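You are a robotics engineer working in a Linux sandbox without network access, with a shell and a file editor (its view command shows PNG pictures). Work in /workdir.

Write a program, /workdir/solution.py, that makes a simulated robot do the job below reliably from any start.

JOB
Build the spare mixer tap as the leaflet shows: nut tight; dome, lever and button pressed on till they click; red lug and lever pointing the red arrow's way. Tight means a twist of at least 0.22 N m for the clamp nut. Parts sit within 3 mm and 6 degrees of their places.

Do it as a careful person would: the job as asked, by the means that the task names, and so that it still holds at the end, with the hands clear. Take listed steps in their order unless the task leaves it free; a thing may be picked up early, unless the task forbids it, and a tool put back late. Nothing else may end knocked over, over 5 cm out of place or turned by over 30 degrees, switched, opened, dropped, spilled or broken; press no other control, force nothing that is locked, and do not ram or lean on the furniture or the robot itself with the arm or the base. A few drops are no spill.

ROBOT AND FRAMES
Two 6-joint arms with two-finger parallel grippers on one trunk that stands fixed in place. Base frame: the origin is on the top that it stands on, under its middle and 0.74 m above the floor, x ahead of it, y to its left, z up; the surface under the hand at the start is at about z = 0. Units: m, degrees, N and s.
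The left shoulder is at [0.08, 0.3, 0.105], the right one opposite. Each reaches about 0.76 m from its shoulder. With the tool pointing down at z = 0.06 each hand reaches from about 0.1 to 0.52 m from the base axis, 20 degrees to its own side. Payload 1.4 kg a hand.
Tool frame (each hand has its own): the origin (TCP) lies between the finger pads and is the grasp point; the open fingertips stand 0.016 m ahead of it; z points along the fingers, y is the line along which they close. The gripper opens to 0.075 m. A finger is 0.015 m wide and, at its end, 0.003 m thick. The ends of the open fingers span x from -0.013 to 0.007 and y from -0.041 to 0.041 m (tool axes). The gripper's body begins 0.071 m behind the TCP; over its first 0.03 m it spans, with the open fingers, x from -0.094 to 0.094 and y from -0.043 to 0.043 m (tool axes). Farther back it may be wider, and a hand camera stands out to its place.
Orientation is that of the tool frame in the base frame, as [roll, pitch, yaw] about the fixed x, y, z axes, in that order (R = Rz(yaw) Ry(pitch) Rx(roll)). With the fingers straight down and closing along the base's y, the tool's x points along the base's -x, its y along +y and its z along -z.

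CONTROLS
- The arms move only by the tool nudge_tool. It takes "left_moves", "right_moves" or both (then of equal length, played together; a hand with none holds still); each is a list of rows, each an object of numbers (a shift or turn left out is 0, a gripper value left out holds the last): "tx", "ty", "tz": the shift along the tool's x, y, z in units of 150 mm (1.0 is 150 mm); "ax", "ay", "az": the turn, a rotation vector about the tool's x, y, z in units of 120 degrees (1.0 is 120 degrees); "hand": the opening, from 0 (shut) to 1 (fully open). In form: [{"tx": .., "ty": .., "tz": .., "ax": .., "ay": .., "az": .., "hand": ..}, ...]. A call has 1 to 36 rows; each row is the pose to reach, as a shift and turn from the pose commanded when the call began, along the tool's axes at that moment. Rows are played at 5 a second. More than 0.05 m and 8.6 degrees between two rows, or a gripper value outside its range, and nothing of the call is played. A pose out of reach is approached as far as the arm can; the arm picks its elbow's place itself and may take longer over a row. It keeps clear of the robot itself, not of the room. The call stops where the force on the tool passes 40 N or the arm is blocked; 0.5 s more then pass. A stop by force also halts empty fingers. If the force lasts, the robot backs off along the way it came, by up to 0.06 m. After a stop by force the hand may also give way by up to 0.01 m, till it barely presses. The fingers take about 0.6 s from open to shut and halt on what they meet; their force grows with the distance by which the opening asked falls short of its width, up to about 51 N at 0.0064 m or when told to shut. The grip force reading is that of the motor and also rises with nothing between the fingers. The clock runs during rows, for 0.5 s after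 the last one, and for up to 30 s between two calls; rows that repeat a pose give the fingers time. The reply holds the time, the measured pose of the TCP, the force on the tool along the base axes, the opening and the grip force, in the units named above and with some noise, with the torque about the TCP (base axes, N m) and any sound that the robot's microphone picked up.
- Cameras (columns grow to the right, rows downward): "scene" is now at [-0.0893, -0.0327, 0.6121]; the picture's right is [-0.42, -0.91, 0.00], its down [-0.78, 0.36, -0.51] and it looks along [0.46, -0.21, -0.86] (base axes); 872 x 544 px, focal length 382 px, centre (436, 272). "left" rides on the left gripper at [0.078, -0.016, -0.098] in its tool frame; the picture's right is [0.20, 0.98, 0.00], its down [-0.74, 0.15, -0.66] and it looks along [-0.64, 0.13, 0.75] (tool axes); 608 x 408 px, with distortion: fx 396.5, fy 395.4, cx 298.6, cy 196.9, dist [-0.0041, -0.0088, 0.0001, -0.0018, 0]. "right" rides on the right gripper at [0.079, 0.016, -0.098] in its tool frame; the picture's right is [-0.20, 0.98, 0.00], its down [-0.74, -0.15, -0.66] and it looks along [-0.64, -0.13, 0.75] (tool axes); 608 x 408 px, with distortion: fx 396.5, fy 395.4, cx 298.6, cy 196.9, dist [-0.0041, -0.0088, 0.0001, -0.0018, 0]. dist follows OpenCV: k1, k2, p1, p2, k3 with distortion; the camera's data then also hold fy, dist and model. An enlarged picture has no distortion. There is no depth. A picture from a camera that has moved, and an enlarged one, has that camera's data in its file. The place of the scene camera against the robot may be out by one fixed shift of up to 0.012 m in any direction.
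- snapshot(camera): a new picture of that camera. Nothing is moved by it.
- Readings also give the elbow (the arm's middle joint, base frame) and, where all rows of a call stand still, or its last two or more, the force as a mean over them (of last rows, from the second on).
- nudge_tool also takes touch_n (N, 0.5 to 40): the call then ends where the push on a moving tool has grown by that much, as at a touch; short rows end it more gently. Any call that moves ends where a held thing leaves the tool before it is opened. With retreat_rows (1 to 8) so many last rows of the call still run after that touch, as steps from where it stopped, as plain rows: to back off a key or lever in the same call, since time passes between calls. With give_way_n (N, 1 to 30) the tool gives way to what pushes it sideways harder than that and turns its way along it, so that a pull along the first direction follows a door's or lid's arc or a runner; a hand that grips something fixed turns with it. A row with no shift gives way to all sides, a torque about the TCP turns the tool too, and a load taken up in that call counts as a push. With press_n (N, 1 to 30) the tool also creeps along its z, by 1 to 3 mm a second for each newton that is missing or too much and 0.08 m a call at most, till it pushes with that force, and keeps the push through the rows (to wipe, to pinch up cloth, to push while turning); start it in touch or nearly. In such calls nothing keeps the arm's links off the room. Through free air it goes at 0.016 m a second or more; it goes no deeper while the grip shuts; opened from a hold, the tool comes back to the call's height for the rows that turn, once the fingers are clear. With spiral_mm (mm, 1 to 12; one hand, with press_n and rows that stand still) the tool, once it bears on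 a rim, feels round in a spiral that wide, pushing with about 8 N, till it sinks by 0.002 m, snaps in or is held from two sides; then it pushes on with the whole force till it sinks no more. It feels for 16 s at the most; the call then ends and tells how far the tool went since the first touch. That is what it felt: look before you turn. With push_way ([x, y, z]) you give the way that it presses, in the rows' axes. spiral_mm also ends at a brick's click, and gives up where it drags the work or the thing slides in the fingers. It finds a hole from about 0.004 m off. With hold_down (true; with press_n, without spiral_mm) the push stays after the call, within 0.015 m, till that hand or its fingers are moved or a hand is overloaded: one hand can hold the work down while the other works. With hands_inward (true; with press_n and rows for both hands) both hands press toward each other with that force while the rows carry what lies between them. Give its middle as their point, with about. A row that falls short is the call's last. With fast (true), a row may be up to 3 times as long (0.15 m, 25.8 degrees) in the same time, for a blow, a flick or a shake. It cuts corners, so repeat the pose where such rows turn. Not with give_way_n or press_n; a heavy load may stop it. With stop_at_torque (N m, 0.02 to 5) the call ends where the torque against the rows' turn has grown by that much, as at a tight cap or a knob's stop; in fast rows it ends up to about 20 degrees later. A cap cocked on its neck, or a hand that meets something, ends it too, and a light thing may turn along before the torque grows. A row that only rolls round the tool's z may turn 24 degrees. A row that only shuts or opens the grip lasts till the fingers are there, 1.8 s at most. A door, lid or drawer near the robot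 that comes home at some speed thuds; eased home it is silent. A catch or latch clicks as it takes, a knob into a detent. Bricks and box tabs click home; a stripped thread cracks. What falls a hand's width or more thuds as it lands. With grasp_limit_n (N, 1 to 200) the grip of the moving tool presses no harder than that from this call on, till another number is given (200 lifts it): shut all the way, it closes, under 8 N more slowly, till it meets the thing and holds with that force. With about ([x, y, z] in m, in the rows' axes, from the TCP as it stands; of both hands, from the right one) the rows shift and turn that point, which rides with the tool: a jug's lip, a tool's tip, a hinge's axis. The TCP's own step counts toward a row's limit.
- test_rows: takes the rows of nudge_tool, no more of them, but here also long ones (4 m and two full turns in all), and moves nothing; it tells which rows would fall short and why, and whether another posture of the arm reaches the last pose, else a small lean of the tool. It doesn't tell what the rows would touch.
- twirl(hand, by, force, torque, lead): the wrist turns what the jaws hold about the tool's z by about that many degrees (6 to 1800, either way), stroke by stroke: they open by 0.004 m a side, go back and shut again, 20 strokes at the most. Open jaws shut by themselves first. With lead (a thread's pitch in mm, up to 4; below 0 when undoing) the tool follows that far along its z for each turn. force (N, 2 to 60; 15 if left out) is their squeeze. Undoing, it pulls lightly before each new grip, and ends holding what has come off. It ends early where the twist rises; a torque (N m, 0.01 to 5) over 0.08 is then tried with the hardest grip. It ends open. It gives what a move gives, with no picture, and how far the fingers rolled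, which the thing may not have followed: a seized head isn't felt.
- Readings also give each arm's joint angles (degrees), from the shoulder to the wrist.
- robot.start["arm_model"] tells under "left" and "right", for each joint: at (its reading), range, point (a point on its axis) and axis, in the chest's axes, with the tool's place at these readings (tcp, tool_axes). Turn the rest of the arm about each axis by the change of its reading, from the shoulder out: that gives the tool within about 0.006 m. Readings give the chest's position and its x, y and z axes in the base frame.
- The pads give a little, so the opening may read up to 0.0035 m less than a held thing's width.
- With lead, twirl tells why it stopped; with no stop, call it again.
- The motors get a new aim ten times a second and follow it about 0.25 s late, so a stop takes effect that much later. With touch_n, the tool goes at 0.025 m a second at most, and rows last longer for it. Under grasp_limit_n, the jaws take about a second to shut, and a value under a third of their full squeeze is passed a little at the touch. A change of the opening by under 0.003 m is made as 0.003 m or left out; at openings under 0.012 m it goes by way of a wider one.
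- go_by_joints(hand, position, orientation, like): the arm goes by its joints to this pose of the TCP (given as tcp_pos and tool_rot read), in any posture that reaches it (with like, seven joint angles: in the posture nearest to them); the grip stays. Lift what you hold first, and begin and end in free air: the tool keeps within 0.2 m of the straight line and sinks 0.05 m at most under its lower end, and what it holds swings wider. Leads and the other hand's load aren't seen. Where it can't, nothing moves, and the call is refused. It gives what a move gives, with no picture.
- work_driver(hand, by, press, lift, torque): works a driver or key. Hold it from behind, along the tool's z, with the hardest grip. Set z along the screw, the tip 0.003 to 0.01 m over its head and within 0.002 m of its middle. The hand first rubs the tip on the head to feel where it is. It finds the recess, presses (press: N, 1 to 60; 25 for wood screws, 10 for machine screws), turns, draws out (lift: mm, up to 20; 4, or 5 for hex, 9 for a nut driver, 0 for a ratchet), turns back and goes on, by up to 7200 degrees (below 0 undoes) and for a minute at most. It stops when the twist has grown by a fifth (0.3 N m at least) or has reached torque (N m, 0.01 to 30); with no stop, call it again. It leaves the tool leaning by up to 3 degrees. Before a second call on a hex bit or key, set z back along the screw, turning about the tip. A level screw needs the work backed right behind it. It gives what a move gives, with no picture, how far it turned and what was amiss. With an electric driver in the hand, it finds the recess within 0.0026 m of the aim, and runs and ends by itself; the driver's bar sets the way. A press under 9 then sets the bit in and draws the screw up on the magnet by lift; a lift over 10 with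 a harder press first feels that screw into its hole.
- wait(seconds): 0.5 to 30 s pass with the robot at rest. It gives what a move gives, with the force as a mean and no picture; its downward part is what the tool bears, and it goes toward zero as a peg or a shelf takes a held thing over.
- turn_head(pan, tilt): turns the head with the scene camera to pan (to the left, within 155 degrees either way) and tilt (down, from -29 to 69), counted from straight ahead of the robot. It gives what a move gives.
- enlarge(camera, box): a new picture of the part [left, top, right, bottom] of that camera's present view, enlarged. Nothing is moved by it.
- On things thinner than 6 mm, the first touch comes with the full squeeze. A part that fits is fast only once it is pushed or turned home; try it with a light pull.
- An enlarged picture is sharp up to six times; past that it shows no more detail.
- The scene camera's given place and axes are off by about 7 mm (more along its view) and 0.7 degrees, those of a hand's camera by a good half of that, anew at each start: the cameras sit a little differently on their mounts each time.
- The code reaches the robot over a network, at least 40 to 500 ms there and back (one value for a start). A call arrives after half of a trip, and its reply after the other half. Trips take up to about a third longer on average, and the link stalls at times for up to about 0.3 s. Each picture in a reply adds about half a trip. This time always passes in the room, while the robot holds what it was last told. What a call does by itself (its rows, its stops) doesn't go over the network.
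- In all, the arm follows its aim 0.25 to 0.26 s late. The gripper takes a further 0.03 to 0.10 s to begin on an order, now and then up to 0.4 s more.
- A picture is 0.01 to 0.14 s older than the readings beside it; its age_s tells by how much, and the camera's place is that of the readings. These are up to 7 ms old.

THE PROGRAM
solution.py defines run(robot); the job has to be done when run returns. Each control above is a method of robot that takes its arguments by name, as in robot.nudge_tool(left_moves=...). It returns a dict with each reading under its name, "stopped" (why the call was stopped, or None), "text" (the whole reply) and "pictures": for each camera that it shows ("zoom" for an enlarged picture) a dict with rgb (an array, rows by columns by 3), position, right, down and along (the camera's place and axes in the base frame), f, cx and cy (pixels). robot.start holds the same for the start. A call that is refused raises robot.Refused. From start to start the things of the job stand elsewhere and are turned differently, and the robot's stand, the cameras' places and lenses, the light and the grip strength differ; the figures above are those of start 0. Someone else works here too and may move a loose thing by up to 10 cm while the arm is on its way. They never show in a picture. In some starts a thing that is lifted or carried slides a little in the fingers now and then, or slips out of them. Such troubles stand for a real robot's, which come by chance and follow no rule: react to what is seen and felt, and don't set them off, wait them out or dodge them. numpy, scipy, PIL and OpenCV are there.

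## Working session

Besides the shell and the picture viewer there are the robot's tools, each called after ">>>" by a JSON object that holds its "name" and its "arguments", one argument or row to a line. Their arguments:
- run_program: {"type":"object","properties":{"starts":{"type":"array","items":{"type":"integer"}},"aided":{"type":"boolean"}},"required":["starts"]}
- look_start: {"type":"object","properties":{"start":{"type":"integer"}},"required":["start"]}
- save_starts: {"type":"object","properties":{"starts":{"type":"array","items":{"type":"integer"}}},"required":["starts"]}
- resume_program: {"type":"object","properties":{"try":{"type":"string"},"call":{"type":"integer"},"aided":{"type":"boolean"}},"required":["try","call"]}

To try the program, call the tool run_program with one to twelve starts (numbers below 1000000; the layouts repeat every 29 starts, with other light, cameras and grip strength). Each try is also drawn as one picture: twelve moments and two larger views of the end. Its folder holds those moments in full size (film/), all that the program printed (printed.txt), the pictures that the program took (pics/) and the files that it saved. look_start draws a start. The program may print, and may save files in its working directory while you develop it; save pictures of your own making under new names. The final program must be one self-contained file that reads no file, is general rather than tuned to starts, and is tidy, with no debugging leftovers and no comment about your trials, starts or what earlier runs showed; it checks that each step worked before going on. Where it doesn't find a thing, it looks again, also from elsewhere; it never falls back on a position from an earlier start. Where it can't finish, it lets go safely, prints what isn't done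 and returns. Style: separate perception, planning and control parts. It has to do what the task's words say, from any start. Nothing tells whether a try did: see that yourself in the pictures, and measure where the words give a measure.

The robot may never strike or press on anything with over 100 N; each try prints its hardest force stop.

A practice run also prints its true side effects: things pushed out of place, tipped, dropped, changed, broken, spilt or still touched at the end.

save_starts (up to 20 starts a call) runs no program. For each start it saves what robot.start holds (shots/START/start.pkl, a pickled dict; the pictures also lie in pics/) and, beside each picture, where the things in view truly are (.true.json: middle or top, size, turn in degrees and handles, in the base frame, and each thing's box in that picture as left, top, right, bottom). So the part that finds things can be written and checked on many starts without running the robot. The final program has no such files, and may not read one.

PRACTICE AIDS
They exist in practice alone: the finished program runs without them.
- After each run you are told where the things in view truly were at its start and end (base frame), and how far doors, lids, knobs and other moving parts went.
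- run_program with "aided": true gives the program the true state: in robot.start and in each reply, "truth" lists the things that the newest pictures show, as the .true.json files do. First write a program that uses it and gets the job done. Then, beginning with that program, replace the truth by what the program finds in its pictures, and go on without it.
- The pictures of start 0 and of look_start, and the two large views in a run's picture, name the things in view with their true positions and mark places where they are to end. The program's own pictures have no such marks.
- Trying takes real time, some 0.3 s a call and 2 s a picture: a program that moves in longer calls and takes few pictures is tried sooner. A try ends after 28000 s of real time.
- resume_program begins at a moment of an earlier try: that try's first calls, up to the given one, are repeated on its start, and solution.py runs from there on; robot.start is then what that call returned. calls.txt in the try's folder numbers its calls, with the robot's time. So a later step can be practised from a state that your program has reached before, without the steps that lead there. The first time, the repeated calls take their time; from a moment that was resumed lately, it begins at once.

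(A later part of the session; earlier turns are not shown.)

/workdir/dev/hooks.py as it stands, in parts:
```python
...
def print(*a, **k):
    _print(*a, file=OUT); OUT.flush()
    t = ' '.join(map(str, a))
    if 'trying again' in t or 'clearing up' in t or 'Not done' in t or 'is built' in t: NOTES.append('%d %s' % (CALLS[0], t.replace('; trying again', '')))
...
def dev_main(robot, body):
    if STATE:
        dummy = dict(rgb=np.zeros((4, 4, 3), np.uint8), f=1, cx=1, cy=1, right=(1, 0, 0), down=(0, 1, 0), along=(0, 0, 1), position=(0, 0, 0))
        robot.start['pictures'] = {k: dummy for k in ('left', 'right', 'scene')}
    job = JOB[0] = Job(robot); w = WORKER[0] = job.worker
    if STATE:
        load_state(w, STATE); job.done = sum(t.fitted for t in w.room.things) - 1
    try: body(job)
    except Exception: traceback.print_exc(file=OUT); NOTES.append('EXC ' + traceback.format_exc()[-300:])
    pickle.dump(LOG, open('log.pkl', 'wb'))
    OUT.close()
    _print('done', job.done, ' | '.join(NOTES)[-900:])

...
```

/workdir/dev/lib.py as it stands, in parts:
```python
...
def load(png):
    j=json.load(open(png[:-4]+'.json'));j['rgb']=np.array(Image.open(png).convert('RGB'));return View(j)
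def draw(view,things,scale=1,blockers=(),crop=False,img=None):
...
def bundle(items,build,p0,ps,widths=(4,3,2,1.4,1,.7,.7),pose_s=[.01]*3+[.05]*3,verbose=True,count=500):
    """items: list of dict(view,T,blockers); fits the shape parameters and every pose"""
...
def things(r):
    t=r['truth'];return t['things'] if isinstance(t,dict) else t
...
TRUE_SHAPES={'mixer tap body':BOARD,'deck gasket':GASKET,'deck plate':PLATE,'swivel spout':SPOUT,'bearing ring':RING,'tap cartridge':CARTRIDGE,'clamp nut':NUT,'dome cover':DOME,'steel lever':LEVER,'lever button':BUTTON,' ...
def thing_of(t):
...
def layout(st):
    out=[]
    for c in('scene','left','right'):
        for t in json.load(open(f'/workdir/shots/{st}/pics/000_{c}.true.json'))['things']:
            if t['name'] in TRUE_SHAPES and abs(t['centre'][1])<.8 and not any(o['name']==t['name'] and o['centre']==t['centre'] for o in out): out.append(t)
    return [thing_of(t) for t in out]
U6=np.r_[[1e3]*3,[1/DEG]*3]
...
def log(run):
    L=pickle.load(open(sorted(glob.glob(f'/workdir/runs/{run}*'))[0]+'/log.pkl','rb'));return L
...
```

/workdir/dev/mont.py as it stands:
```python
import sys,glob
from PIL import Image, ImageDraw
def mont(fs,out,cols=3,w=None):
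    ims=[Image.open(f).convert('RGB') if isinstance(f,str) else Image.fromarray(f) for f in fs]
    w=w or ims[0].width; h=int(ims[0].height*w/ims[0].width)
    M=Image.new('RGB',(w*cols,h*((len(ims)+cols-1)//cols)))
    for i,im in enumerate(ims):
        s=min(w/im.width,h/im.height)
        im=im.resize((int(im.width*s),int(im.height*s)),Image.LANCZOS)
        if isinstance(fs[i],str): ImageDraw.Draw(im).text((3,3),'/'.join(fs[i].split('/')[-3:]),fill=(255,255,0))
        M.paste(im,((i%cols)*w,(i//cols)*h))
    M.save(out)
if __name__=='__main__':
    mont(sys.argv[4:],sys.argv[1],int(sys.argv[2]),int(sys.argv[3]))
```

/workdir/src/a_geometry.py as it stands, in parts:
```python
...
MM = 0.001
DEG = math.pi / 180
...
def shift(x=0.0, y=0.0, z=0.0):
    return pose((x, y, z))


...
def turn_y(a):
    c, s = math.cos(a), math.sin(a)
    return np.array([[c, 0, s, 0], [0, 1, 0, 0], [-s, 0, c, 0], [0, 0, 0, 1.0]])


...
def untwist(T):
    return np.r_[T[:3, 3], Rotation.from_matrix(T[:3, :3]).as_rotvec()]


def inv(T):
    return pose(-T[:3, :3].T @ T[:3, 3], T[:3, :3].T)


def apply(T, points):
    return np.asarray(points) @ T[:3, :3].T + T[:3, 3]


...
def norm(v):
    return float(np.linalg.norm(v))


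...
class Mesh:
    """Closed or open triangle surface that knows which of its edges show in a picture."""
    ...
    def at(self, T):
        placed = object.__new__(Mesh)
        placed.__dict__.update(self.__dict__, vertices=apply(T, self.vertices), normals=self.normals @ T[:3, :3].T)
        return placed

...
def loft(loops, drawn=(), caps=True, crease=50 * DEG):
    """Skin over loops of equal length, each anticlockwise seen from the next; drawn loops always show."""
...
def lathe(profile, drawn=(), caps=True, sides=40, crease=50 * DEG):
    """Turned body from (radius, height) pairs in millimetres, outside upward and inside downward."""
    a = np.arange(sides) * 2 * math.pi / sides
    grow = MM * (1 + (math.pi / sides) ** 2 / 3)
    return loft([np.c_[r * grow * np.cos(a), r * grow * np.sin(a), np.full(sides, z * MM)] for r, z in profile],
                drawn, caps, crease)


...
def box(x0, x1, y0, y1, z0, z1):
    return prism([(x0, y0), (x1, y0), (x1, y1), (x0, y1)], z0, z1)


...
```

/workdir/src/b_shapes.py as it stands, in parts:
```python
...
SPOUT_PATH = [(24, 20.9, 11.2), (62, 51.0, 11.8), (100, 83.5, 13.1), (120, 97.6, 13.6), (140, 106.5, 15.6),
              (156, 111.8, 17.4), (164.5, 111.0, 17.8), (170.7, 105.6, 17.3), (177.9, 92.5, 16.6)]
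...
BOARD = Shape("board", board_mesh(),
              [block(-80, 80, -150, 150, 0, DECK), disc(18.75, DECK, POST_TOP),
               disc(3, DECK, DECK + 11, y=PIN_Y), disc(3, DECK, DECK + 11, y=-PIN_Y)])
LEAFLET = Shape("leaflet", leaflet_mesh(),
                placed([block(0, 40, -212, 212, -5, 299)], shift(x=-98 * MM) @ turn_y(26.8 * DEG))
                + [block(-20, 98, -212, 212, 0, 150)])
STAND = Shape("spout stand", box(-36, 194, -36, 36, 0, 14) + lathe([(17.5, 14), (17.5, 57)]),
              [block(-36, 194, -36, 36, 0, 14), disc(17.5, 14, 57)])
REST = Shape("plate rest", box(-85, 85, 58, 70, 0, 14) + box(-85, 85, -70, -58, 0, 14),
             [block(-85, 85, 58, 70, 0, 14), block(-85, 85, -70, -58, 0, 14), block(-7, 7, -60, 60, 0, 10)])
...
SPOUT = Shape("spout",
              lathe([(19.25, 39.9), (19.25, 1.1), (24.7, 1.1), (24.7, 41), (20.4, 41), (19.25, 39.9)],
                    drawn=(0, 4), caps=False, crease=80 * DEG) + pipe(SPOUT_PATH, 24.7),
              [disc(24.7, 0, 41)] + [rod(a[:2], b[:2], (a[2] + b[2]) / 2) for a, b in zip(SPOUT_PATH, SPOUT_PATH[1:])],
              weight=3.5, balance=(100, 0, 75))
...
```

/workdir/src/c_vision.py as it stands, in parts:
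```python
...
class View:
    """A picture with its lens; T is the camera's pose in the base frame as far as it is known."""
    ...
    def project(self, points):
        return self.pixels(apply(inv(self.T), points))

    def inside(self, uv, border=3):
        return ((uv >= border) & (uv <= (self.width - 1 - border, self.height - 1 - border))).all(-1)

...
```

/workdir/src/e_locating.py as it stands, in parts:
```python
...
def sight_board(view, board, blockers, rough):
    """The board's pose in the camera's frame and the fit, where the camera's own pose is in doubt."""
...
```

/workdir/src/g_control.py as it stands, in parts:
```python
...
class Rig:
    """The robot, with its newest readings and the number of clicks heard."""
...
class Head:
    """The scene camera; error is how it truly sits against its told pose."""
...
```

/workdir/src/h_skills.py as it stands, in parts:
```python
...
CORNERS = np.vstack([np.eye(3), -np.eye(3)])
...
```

```bash
cd /workdir/dev; cat > mkset.py <<'E'
from lib import *
import os
os.makedirs('/workdir/dev/set',exist_ok=True)
for s in range(12):
    d=f'/workdir/runs/017_start{s}';L=log(f'017_start{s}/');found=[]
    first=[e for e in L if e['n']<60]
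    for e in first:
        if 'truth' in e['r']:
            for t in things(e['r']):
                if t['name'] in TRUE_SHAPES and abs(t['centre'][1])<.8 and not any(o['name']==t['name'] and norm(np.subtract(o['centre'],t['centre']))<.005 for o in found):found.append(t)
    for c in('scene','left','right'):
        for t in json.load(open(f'/workdir/shots/{s}/pics/000_{c}.true.json'))['things']:
            if t['name'] in TRUE_SHAPES and abs(t['centre'][1])<.8 and not any(o['name']==t['name'] and norm(np.subtract(o['centre'],t['centre']))<.005 for o in found):found.append(t)
    fs=sorted(glob.glob(d+'/pics/*.png'));k=[i for i,f in enumerate(fs) if f.endswith('scene.png')][1:4];views={}
    for i,ang,n in zip(k,((-60,55),(50,55),(-10,57)),(3,3,5)):
        j=json.load(open(fs[i][:-4]+'.json'));whole=np.array(Image.open(fs[i]).convert('RGB'))
        big=np.zeros((544*n,872*n,3),np.uint8)
        for f in fs[i+1:i+1+n*n]:
            v=load(f);w=load(fs[i]);K=lambda v:np.array([[v.focal[0],0,v.centre[0]],[0,v.focal[1],v.centre[1]],[0,0,1]])
            S=np.array([[n,0,(n-1)/2],[0,n,(n-1)/2],[0,0,1.]])
            H=S@K(w)@w.T[:3,:3].T@v.T[:3,:3]@np.linalg.inv(K(v))
            o=cv2.warpPerspective(v.rgb,H,big.shape[1::-1],borderMode=cv2.BORDER_REPLICATE);m=cv2.warpPerspective(np.ones(v.rgb.shape[:2],np.uint8),H,big.shape[1::-1],flags=cv2.INTER_NEAREST)
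            m=(m>0)|((cv2.dilate(m,np.ones((9,9)))>0)&(big.sum(2)==0));big[m]=o[m]
        views[ang]=dict(j=j,whole=whole,n=n);cv2.imwrite(f'set/{s}_{ang[0]}.jpg',big[:,:,::-1],[cv2.IMWRITE_JPEG_QUALITY,97])
    pickle.dump(dict(truth=found,views=views),open(f'set/{s}.pkl','wb'))
    print(s,len(found),set(TRUE_SHAPES)-{t['name'] for t in found},views[(-10,57)]['j']['f'],views[(-10,57)]['j'].get('dist'),[v['j']['position'] for v in views.values()])
z=json.load(open(fs[k[2]+1][:-4]+'.json'));print(z)
E
python mkset.py
```

```text
Traceback (most recent call last):
  File "/workdir/dev/mkset.py", line 5, in <module>
    d=f'/workdir/runs/017_start{s}';L=log(f'017_start{s}/');found=[]
                                      ~~~^^^^^^^^^^^^^^^^^^
  File "/workdir/dev/lib.py", line 97, in log
    L=pickle.load(open(sorted(glob.glob(f'/workdir/runs/{run}*'))[0]+'/log.pkl','rb'));return L
                  ~~~~^^^^^^^^^^^^^^^^^^^^^^^^^^^^^^^^^^^^^^^^^^^^^^^^^^^^^^^^^^^^^^^
NotADirectoryError: [Errno 20] Not a directory: '/workdir/runs/017_start0/calls.txt/log.pkl'
```

```bash
cd /workdir/dev; sed -i "s#log(f'017_start{s}/')#log(f'017_start{s}')#" mkset.py; python mkset.py
```

```text
0 14 set() 381.6 None [[-0.1181, -0.0724, 0.6181], [-0.1062, 0.0642, 0.6181], [-0.0802, -0.0141, 0.6153]]
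1 14 set() 406.9 None [[-0.118, -0.0725, 0.6183], [-0.1063, 0.0641, 0.6181], [-0.0803, -0.0139, 0.6152]]
2 14 set() 439.0 None [[-0.1183, -0.0724, 0.6181], [-0.1062, 0.064, 0.6181], [-0.0803, -0.0139, 0.6153]]
3 14 set() 443.8 None [[-0.1182, -0.0725, 0.6181], [-0.1063, 0.0641, 0.6181], [-0.0802, -0.014, 0.6153]]
4 14 set() 361.7 None [[-0.1182, -0.0726, 0.6182], [-0.1061, 0.0641, 0.6182], [-0.0802, -0.0141, 0.6152]]
5 14 set() 373.6 None [[-0.1181, -0.0724, 0.618], [-0.1062, 0.064, 0.6181], [-0.0801, -0.0141, 0.6153]]
6 14 set() 359.9 None [[-0.1182, -0.0723, 0.6179], [-0.1063, 0.0639, 0.618], [-0.0804, -0.0142, 0.6151]]
7 14 set() 434.6 None [[-0.1182, -0.0724, 0.618], [-0.1062, 0.0639, 0.618], [-0.0803, -0.014, 0.6151]]
8 14 set() 434.1 None [[-0.1181, -0.0723, 0.618], [-0.1063, 0.0641, 0.618], [-0.0803, -0.014, 0.6151]]
9 14 set() 343.4 None [[-0.1181, -0.0724, 0.6181], [-0.1061, 0.0641, 0.6181], [-0.0803, -0.014, 0.6152]]
10 14 set() 374.7 None [[-0.1181, -0.0726, 0.6182], [-0.1062, 0.0642, 0.6182], [-0.0804, -0.0142, 0.6152]]
11 14 set() 360.7 None [[-0.1181, -0.0724, 0.6181], [-0.1061, 0.0641, 0.6181], [-0.0804, -0.014, 0.6151]]
{'position': [-0.0804, -0.014, 0.6151], 'right': [-0.1731, -0.9849, 0.0], 'down': [-0.8266, 0.1453, -0.5437], 'along': [0.5355, -0.0941, -0.8393], 'f': 1800.0, 'cx': 2176.0, 'cy': 1357.5, 'age_s': 0.103}
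```

```bash
cd /workdir/dev; cat > col1.py <<'E'
from lib import *
def cam(v,board,big=None):
    for rough in (True,False):
        seen,fit=sight_board(v,board,[],rough);v.T=board.T@inv(seen)
    return fit.support
def ring(r,z,n=10): a=np.arange(n)*2*np.pi/n;return np.c_[r*np.cos(a),r*np.sin(a),np.full(n,z)]
P={'board':[(x,y,41) for x in(-50,30) for y in(-125,-60,60,125)],'post':[(0,0,z) for z in (60,75,90)],'arrow':[(60,0,41)],
'leaflet':[(-96.5+133.5*s,y,265*s) for s in(.1,.3,.5,.7,.9) for y in(-190,-100,0,100,190)],'spout stand':[(x,y,14) for x in (50,100,150,180) for y in(-20,20)],
'gasket':[(x,y,4) for x in(-12,12) for y in(-110,-70,-40,40,70,110)],'deck plate':[(x,y,11) for x in(-12,12) for y in(-110,-70,-40,40,70,110)],
'bearing ring':ring(21.5,8),'clamp nut':ring(15.5,17.7),'dome':ring(16,25.7),'lever':list(ring(10,22))+[(30,0,21),(45,0,25.5),(60,0,30)],'button':ring(3,10,4),'cartridge':ring(11.5,22),'spout':[(x,0,z) for x,z,r in SPOUT_PATH[1:]]}
def lin(rgb): return np.log(rgb.astype(np.float32)+8)
def matfill(view):
    L=cv2.GaussianBlur(lin(view.rgb),(0,0),.6);r,g,b=L.transpose(2,0,1)
    green=g-(r+b)/2
    m=((green>.12)&(g>r+.02)&(g>b+.05)).astype(np.float32);m=cv2.erode(m,np.ones((3,3)))
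    num=sum(cv2.GaussianBlur(L*m[...,None],(0,0),s)*w for s,w in((8,1),(25,.1),(70,.01)));den=sum(cv2.GaussianBlur(m,(0,0),s)*w for s,w in((8,1),(25,.1),(70,.01)))
    return L-num/(den[...,None]+1e-9),m,L
D={};ims=[]
def feat(A): return np.stack([A.mean(-1),A[...,0]-A[...,2],A[...,1]-(A[...,0]+A[...,2])/2],-1)
for s in range(29):
    if s<12:
        d=pickle.load(open(f'set/{s}.pkl','rb'));T=[thing_of(t) for t in d['truth']];e=d['views'][(-10,57)];v=View(dict(e['j'],rgb=e['whole']))
    else: T=layout(s);v=load(f'../shots/{s}/pics/000_scene.png')
    sup=cam(v,[t for t in T if t.shape is BOARD][0]);A,m,L=matfill(v);F=feat(A)
    print(s,'%.2f'%sup,feat(np.median(L[m>0],0)).round(2),np.percentile(feat(L[m>0]),[2,98],axis=0).T.round(2).ravel())
    for t in T:
        for k,p in P.items():
            if k==t.shape.name or (t.shape is BOARD and k in('post','arrow')):
                uv=v.project(apply(t.T,np.array(p)*MM));uv=uv[v.inside(uv)]
                if len(uv):D.setdefault(k,[]).append(cv2.remap(F,uv[None].astype(np.float32),None,1)[0])
    if s in(0,2,7,8,22,16):ims.append(np.clip(np.exp(A)*np.array([60,90,70]),0,255).astype(np.uint8))
for k,v in D.items():
    a=np.vstack(v);print('%-14s'%k,*[np.percentile(a[:,i],[10,50,90]).round(2) for i in range(3)])
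mont(ims,'/tmp/m.png',3,660)
E
python col1.py
```

```text
0 0.93 [ 4.59 -0.01  0.21] [ 4.02  5.01 -0.03  0.19  0.16  0.23]
1 0.91 [ 4.46 -0.04  0.18] [ 3.92  4.84 -0.06  0.    0.15  0.19]
2 0.91 [4.31 0.09 0.19] [3.69 4.84 0.08 0.15 0.14 0.2 ]
3 0.93 [ 4.63 -0.01  0.15] [ 4.18  4.91 -0.02  0.03  0.13  0.17]
4 0.89 [4.51 0.06 0.18] [4.13 4.87 0.03 0.1  0.14 0.2 ]
5 0.87 [4.77 0.02 0.19] [ 4.29  5.14 -0.    0.05  0.14  0.2 ]
6 0.89 [ 4.43 -0.05  0.19] [ 3.98  5.02 -0.07  0.05  0.16  0.21]
7 0.94 [4.59 0.23 0.18] [4.13 5.03 0.21 0.3  0.15 0.2 ]
8 0.89 [ 4.39 -0.04  0.19] [ 3.94  4.81 -0.07  0.03  0.15  0.2 ]
9 0.88 [4.53 0.03 0.18] [4.02 4.8  0.   0.09 0.15 0.2 ]
10 0.91 [ 4.89 -0.04  0.14] [ 4.62  5.2  -0.06 -0.    0.13  0.16]
11 0.90 [4.47 0.02 0.18] [4.07 4.87 0.   0.06 0.15 0.19]
12 0.91 [ 4.64 -0.04  0.18] [ 4.05  4.95 -0.06 -0.01  0.13  0.19]
13 0.88 [ 4.88 -0.11  0.18] [ 4.41  5.07 -0.13 -0.07  0.15  0.19]
14 0.89 [4.6  0.04 0.19] [4.21 4.83 0.03 0.08 0.16 0.2 ]
15 0.88 [4.78 0.05 0.19] [4.16 5.28 0.03 0.12 0.13 0.2 ]
16 0.89 [4.61 0.02 0.18] [ 4.09  4.9  -0.    0.08  0.16  0.2 ]
17 0.91 [4.67 0.   0.19] [ 4.18  5.   -0.02  0.05  0.14  0.21]
18 0.92 [4.61 0.02 0.19] [ 4.19  4.94 -0.01  0.05  0.15  0.21]
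19 0.93 [ 4.53 -0.04  0.19] [ 3.98  4.85 -0.07  0.02  0.14  0.22]
20 0.91 [4.53 0.05 0.17] [ 4.09  4.96 -0.01  0.17  0.13  0.19]
21 0.91 [ 4.5  -0.07  0.17] [ 3.96  4.91 -0.09 -0.03  0.13  0.19]
22 0.92 [4.66 0.09 0.2 ] [4.14 5.01 0.07 0.21 0.14 0.22]
23 0.91 [4.7  0.02 0.18] [ 4.08  5.09 -0.01  0.12  0.13  0.2 ]
24 0.87 [4.67 0.03 0.18] [4.16 4.99 0.01 0.08 0.14 0.19]
25 0.89 [4.6  0.05 0.19] [ 4.05  5.06 -0.06  0.11  0.14  0.21]
26 0.91 [ 4.79 -0.04  0.18] [ 4.27  5.13 -0.06 -0.    0.13  0.2 ]
27 0.90 [4.44 0.06 0.18] [3.96 4.85 0.04 0.1  0.14 0.19]
28 0.89 [4.75 0.   0.19] [ 4.27  5.14 -0.02  0.04  0.13  0.2 ]
board          [0.58 0.73 0.91] [0.08 0.11 0.14] [-0.17 -0.16 -0.15]
post           [-0.41 -0.04  0.09] [1.02 1.11 1.27] [0.   0.1  0.16]
arrow          [-0.24 -0.11  0.04] [1.13 1.2  1.26] [-0.7  -0.67 -0.48]
gasket         [-0.58 -0.34  0.98] [-0.03  0.    0.03] [-0.18 -0.16 -0.15]
deck plate     [0.36 0.59 1.09] [0.02 0.1  0.13] [-0.17 -0.15 -0.14]
spout          [-0.26  0.3   0.68] [0.01 0.1  0.15] [-0.17 -0.15 -0.07]
bearing ring   [0.26 0.67 0.84] [0.01 0.06 0.08] [-0.15 -0.14 -0.11]
cartridge      [-0.52 -0.04  0.7 ] [-0.85 -0.51  0.06] [-0.2  -0.16 -0.13]
clamp nut      [-0.3   0.01  0.17] [0.87 1.   1.06] [0.07 0.1  0.13]
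dome           [0.05 0.37 0.61] [0.05 0.1  0.14] [-0.17 -0.16 -0.14]
lever          [-0.07  0.27  0.48] [0.06 0.13 0.17] [-0.16 -0.15 -0.13]
button         [-0.39 -0.22 -0.08] [0.83 1.23 1.35] [-0.71 -0.66 -0.45]
spout stand    [-0.1   0.2   0.39] [0.25 0.64 0.72] [-0.13 -0.1  -0.09]
leaflet        [-0.03  0.74  0.93] [0.02 0.08 0.26] [-0.16 -0.15 -0.12]
```

View /tmp/m.png

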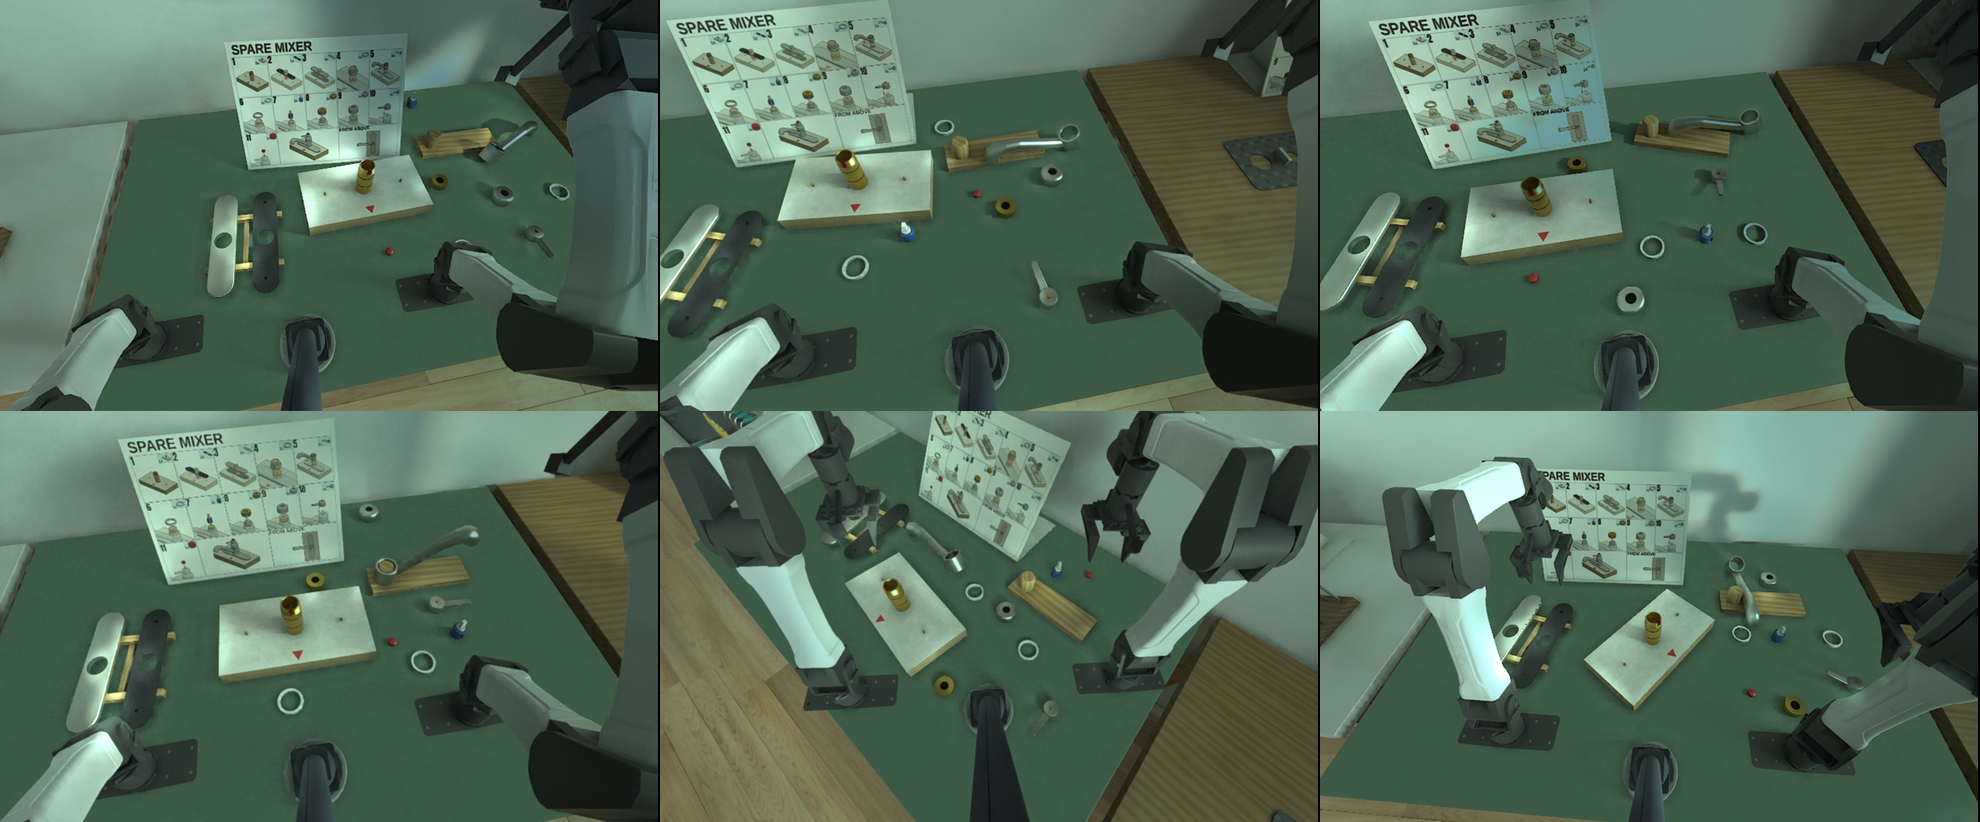

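```bash
cd /workdir/dev; cat > fake.py <<'E'
from lib import *
class FakeRig:
    def __init__(self,s):
        self.d=pickle.load(open(f'/workdir/dev/set/{s}.pkl','rb'));self.s=s;self.big={};self.at=(-10,57);self.count=0
        self.truth=[thing_of(t) for t in self.d['truth']];e=self.d['views'][self.at];self.lenses={'scene':View(dict(e['j'],rgb=e['whole']))}
    def call(self,name,**a):
        if name=='turn_head':
            self.at=min(self.d['views'],key=lambda k:abs(k[0]-a['pan'])*(1 if k[0]==-10 else .3 if abs(a['pan']+10)>5 else 9));return
        e=self.d['views'][self.at];j=e['j'];self.count+=1
        if name=='snapshot':return dict(pictures=dict(scene=dict(j,rgb=e['whole'])))
        if self.at not in self.big:self.big[self.at]=cv2.imread(f'/workdir/dev/set/{self.s}_{self.at[0]}.jpg')[:,:,::-1]
        l,t,r,b=a['box'];n=e['n'];k=872/(r-l);c=self.big[self.at][t*n:b*n,l*n:r*n]
        im=cv2.resize(c,(872,round((b-t)*k)),interpolation=cv2.INTER_AREA if k<n else cv2.INTER_CUBIC)
        return dict(pictures=dict(zoom=dict(j,rgb=im,f=j['f']*k,fy=j['f']*im.shape[0]/(b-t),cx=(j['cx']-l)*k,cy=(j['cy']-t)*im.shape[0]/(b-t))))
    picture=Rig.picture
def true_head(s):
    rig=FakeRig(s);h=Head(rig);board=[t for t in rig.truth if t.shape is BOARD][0]
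    for rough in (True,False):
        v=h.picture(apply(board.T,BOARD.skin));seen,fit=sight_board(v,board,[],rough);h.error=inv(v.told)@board.T@inv(seen)
    return rig,h
E
cat > t.py <<'E'
from fake import *
ims=[]
for s,sh in ((4,REST),(11,REST),(4,LEAFLET),(0,SPOUT),(1,SPOUT),(4,SPOUT),(6,SPOUT),(10,SPOUT),(2,SPOUT)):
    rig,h=true_head(s);t=[t for t in rig.truth if t.shape is sh][0];v=h.picture(apply(t.T,sh.skin)[:,None]+CORNERS*.02)
    ims.append(draw(v,[(sh.mesh,inv(v.T)@t.T)]));print(s,untwist(h.error)*U6)
mont(ims,'/tmp/m.png',3,660)
E
python t.py
```

```text
4 [-4.1012  2.1012 16.559  -0.7958 -0.1355 -0.5129]
11 [ 4.84   -5.8449 10.6463 -0.9533 -0.3247 -0.511 ]
4 [-4.1012  2.1012 16.559  -0.7958 -0.1355 -0.5129]
0 [ 3.9145 -3.3088  5.7342 -0.4785  0.638   0.1702]
1 [-1.7316  2.6557 12.9002  0.1699 -0.1382  0.862 ]
4 [-4.1012  2.1012 16.559  -0.7958 -0.1355 -0.5129]
6 [-1.4348  7.8012  2.6683 -0.2999  0.2488  0.2391]
10 [ 4.0587 -3.2291 20.5085 -0.0884 -0.0518 -0.2486]
2 [-6.9743  6.3099  8.9429 -0.5272 -0.1866  0.7498]
```

View /tmp/m.png

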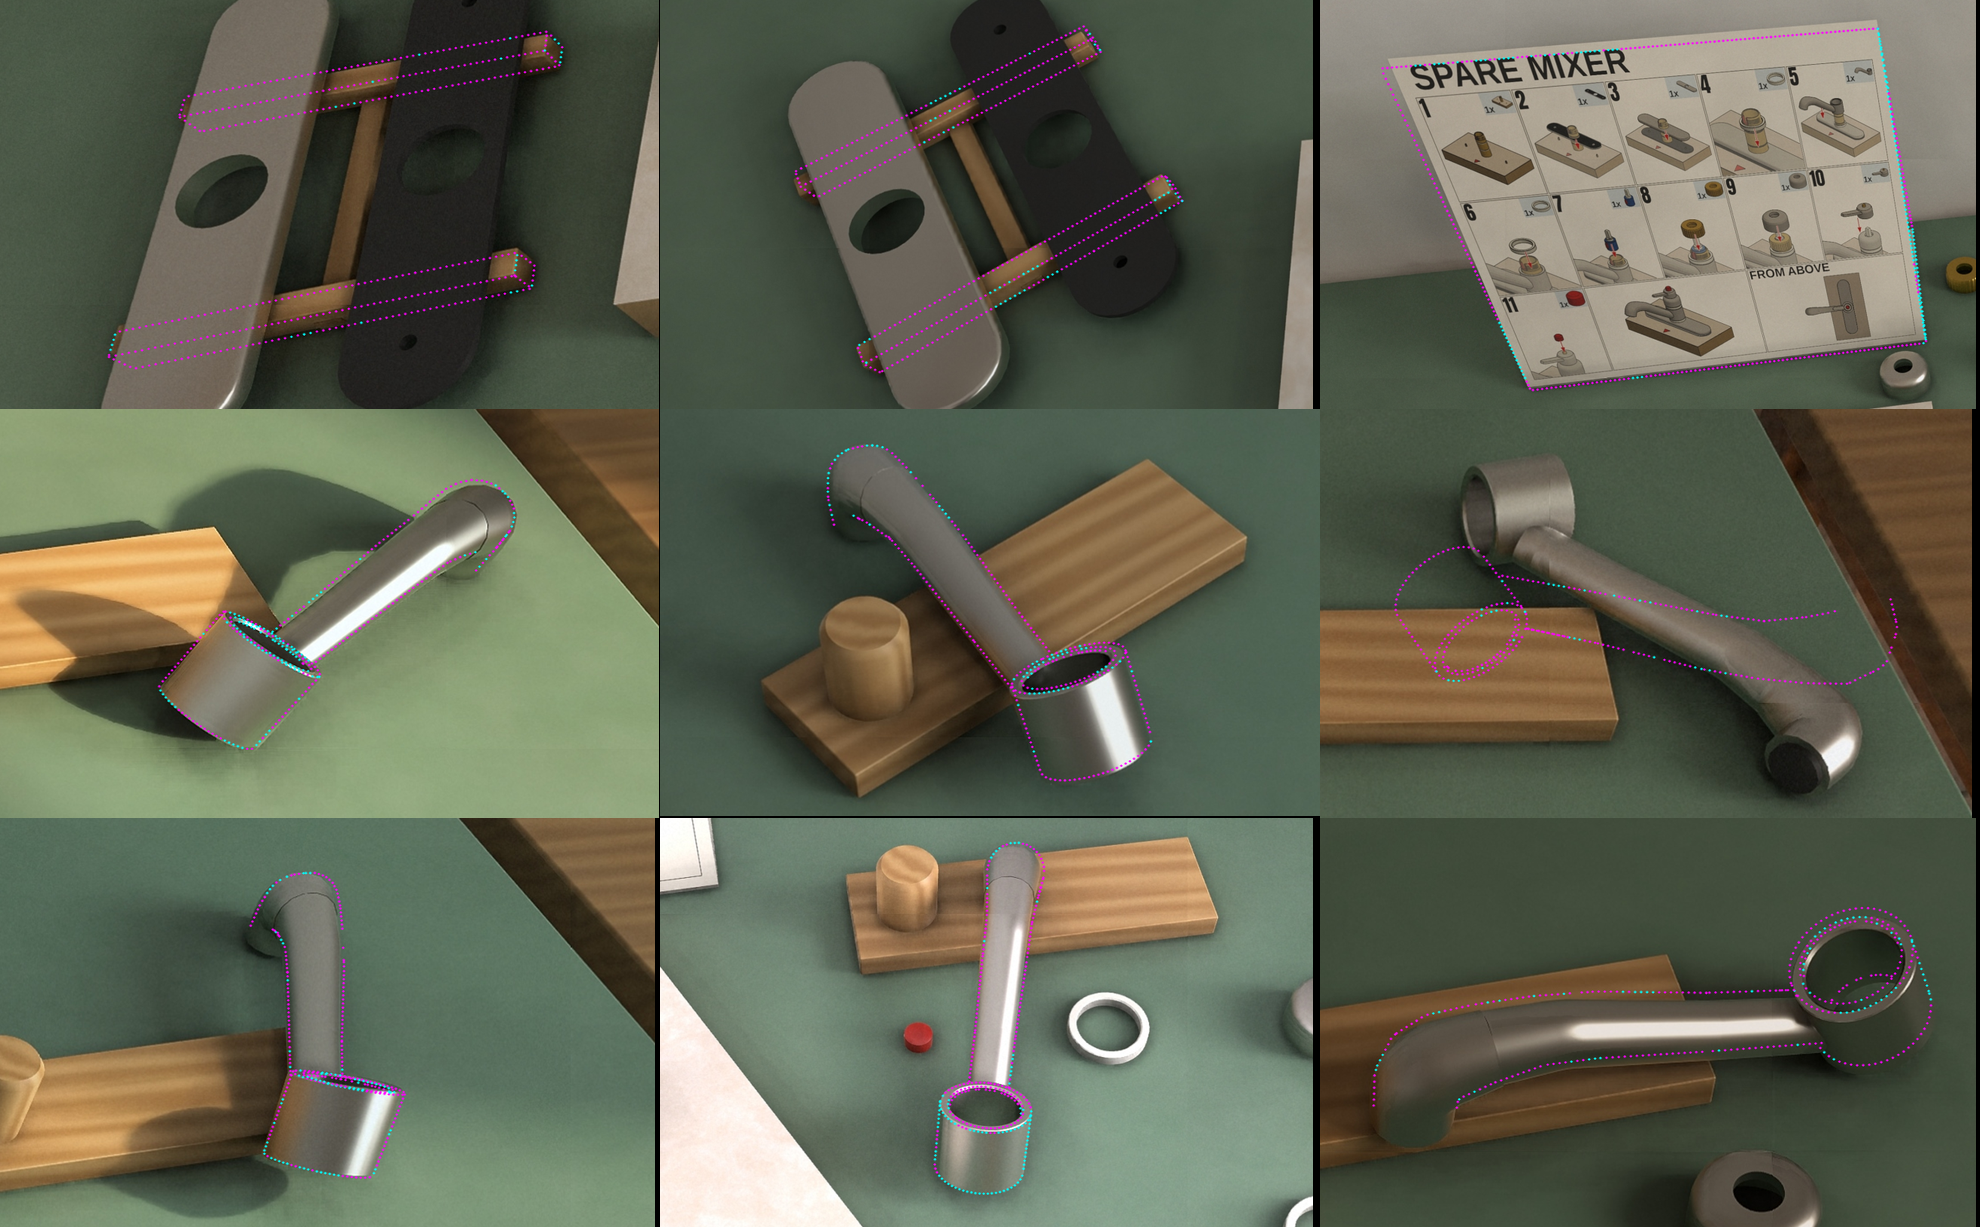

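```bash
cd /workdir/dev; cat > shp4.py <<'E'
from fake import *
R=[];Lf=[];S=[]
for s in range(12):
    rig,h=true_head(s)
    for sh,out in((REST,R),(LEAFLET,Lf),(STAND,S)):
        t=[t for t in rig.truth if t.shape is sh][0];v=h.picture(apply(t.T,sh.skin)[:,None]+CORNERS*.02)
        out.append(dict(view=v,T=inv(v.T)@t.T,T0=t.T,blockers=[(o.shape.mesh,inv(v.T)@o.T) for o in rig.truth if o is not t and o.shape is not LEAFLET and o.shape is not REST and o.shape is not STAND]))
    print([ (t['name'],t['size'],t['foot_top_z']) for t in rig.d['truth'] if t['name'] in('leaflet','plate rest','spout stand')]) if s<2 else 0
ps=[.0015]*3+[.004]*3
def rest(p): return box(-p[0],p[0],p[1],p[2],0,p[3])+box(-p[0],p[0],-p[2],-p[1],0,p[3])+box(-p[4],p[4],-p[1],p[1],0,p[5])
p=bundle(R,rest,[85,54,70,14,6,8],[2,3,3,.3,2,3],widths=(8,6,4,3,2,1.4,1,.7),pose_s=ps)
def leaf(p): return loft([np.array([(p[0], y, 0), (p[1], y, p[2]), (96.5, y, 0)]) * MM for y in (-p[3], p[3])], crease=20 * DEG)
q=bundle(Lf,leaf,[-94,42,270,210],[4,5,5,1],widths=(8,6,4,3,2,1.4,1,.7),pose_s=ps)
def stand(p): return box(p[0], p[1], -p[2], p[2], 0, 14) + lathe([(p[3], 14), (p[3], p[4]),(p[5],p[6])],crease=80*DEG)
r=bundle(S,stand,[-36,194,36,17.5,53,15,57],[2,2,2,2,3,2,2],widths=(8,6,4,3,2,1.4,1,.7),pose_s=ps)
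for X in (R,Lf,S): print(np.mean([untwist(inv(i['T0'])@i['view'].T@i['T'])*U6 for i in X],0))
mont([draw(i['view'],[(m,i['T'])],blockers=i['blockers']) for X,m in((R,rest(p)),(Lf,leaf(q)),(S,stand(r))) for i in X[2::4]],'/tmp/m.png',3,560)
E
python shp4.py
```

```text
[('spout stand', [0.23, 0.072, 0.057], [0.0, 0.057]), ('leaflet', [0.42, 0.193, 0.265], [0.0, 0.265]), ('plate rest', [0.17, 0.14, 0.014], [0.0, 0.014])]
[('spout stand', [0.23, 0.072, 0.057], [0.0, 0.057]), ('plate rest', [0.17, 0.14, 0.014], [0.0, 0.014]), ('leaflet', [0.42, 0.193, 0.265], [0.0, 0.265])]
p [84.84 55.05 68.85 12.97  5.8   5.13] 
 sd [0.06 0.04 0.05 0.05 0.01 0.05] 
 support [0.86 0.9  0.93 0.87 0.86 0.91 0.79 0.88 0.88 0.86 0.88 0.78]
p [-89.45  60.24 262.03 206.55] 
 sd [0.56 0.75 0.23 0.14] 
 support [0.97 0.82 0.73 0.94 0.87 0.72 0.97 0.97 0.94 0.96 0.86 0.96]
p [-34.75 193.62  36.35  18.92  51.01  15.49  55.36] 
 sd [0.04 0.12 0.03 0.02 0.08 0.29 0.3 ] 
 support [0.86 0.9  0.92 0.93 0.96 0.94 0.87 0.79 0.92 0.89 0.92 0.95]
[-0.4617  0.4087  0.1615 -0.0107  0.0374 -0.0597]
[ 0.5827  3.9065 -0.7782  0.0689  0.0912  0.1403]
[-2.3682 -2.9214  4.392  -1.0788 -0.0181 -0.0448]
```

View /tmp/m.png

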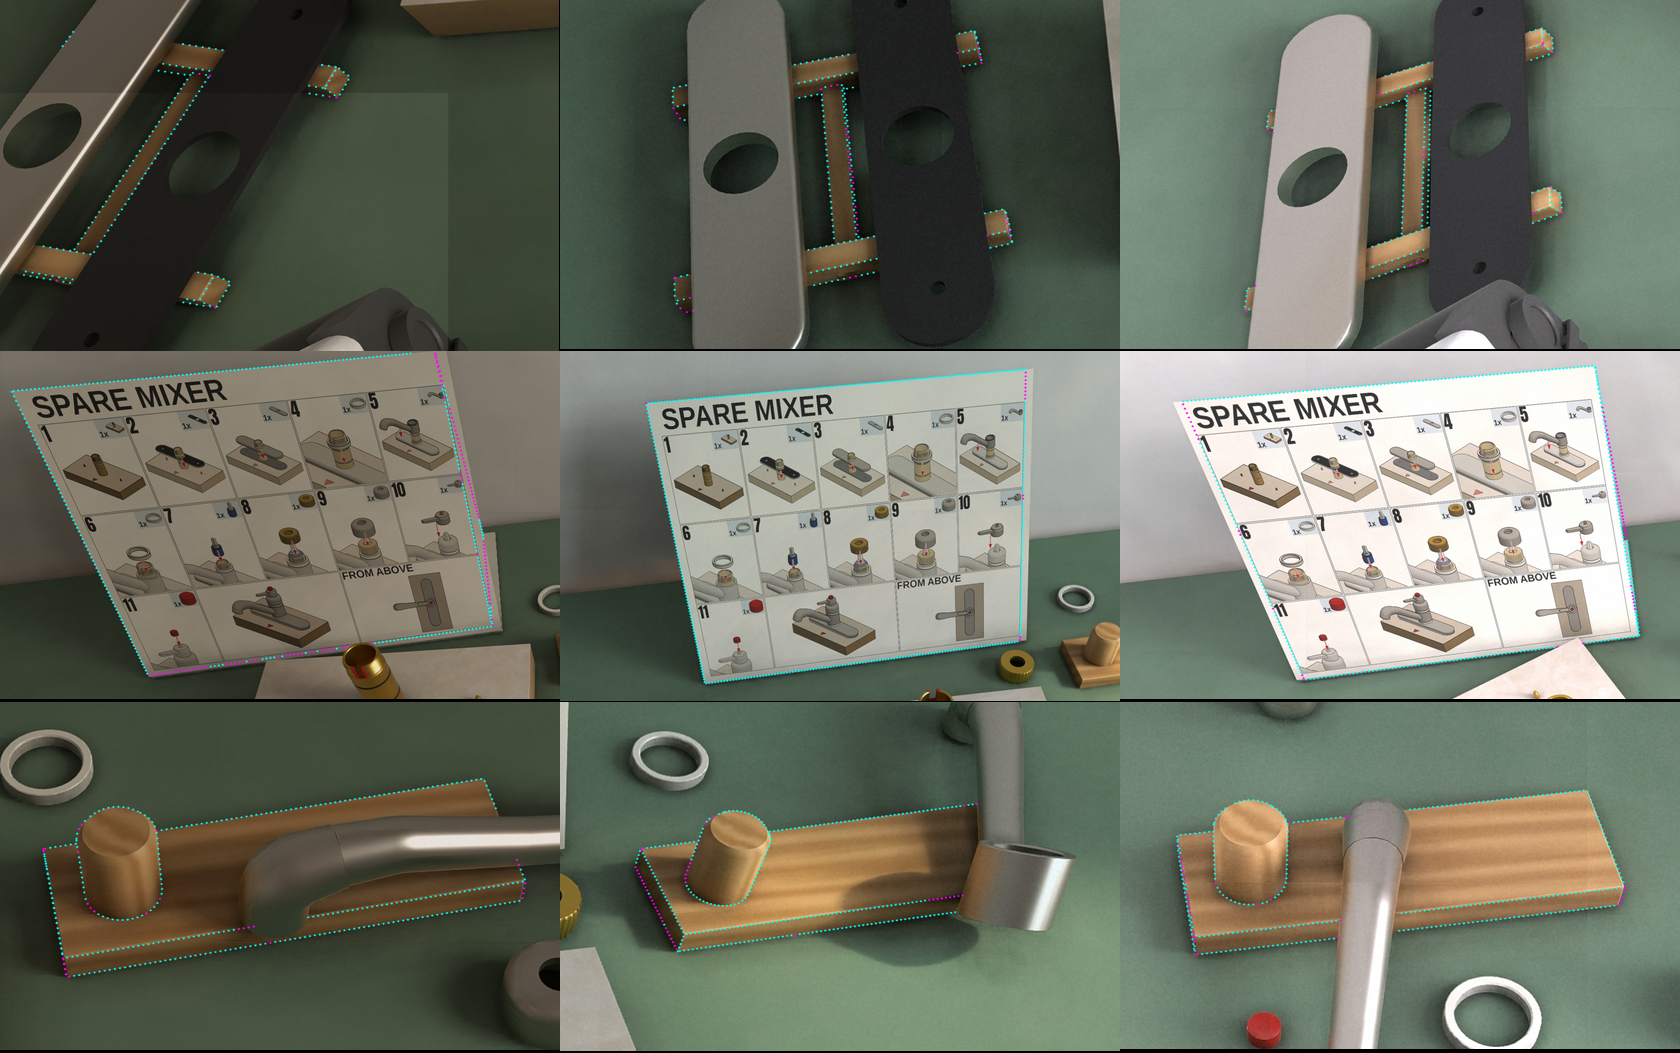

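```bash
cd /workdir/dev; cat > shp5.py <<'E'
from fake import *
Lf=[]
for s in range(12):
    rig,h=true_head(s)
    t=[t for t in rig.truth if t.shape is LEAFLET][0];v=h.picture(apply(t.T,LEAFLET.skin)[:,None]+CORNERS*.02)
    Lf.append(dict(view=v,T=inv(v.T)@t.T,T0=t.T,blockers=[(o.shape.mesh,inv(v.T)@o.T) for o in rig.truth if o is not t]))
def leaf(p):
    F=shift(p[0]*MM,0,p[1]*MM)@turn_y(p[2]*DEG)
    def quad(y,a,b,x): return Mesh(np.array([(x,y,a),(x,-y,a),(x,-y,b),(x,y,b)])*MM,[(0,1,2),(0,2,3)],[(0,1),(1,2),(2,3),(0,3)])
    return (quad(210,0,297,0)+quad(p[3],p[4],p[5],-.1)).at(F)
ps=[.0015]*3+[.004]*3
for p0 in ([-93,3,28,201,8,255],):
  q=bundle(Lf,leaf,p0,[4,3,2,3,4,15],widths=(8,6,4,3,2,1.4,1,.7),pose_s=ps)
print(np.mean([untwist(inv(i['T0'])@i['view'].T@i['T'])*U6 for i in Lf],0))
mont([draw(i['view'],[(leaf(q),i['T'])],blockers=i['blockers']) for i in Lf[2::3]],'/tmp/m.png',2,700)
E
python shp5.py
```

```text
p [-90.36   4.94  29.85 201.43   2.31 266.83] 
 sd [0.44 0.44 0.07 0.03 0.05 0.03] 
 support [0.85 0.91 0.91 0.9  0.88 0.91 0.84 0.89 0.85 0.84 0.89 0.86]
[0.3194 1.7404 0.3097 0.3654 0.0227 0.7089]
```

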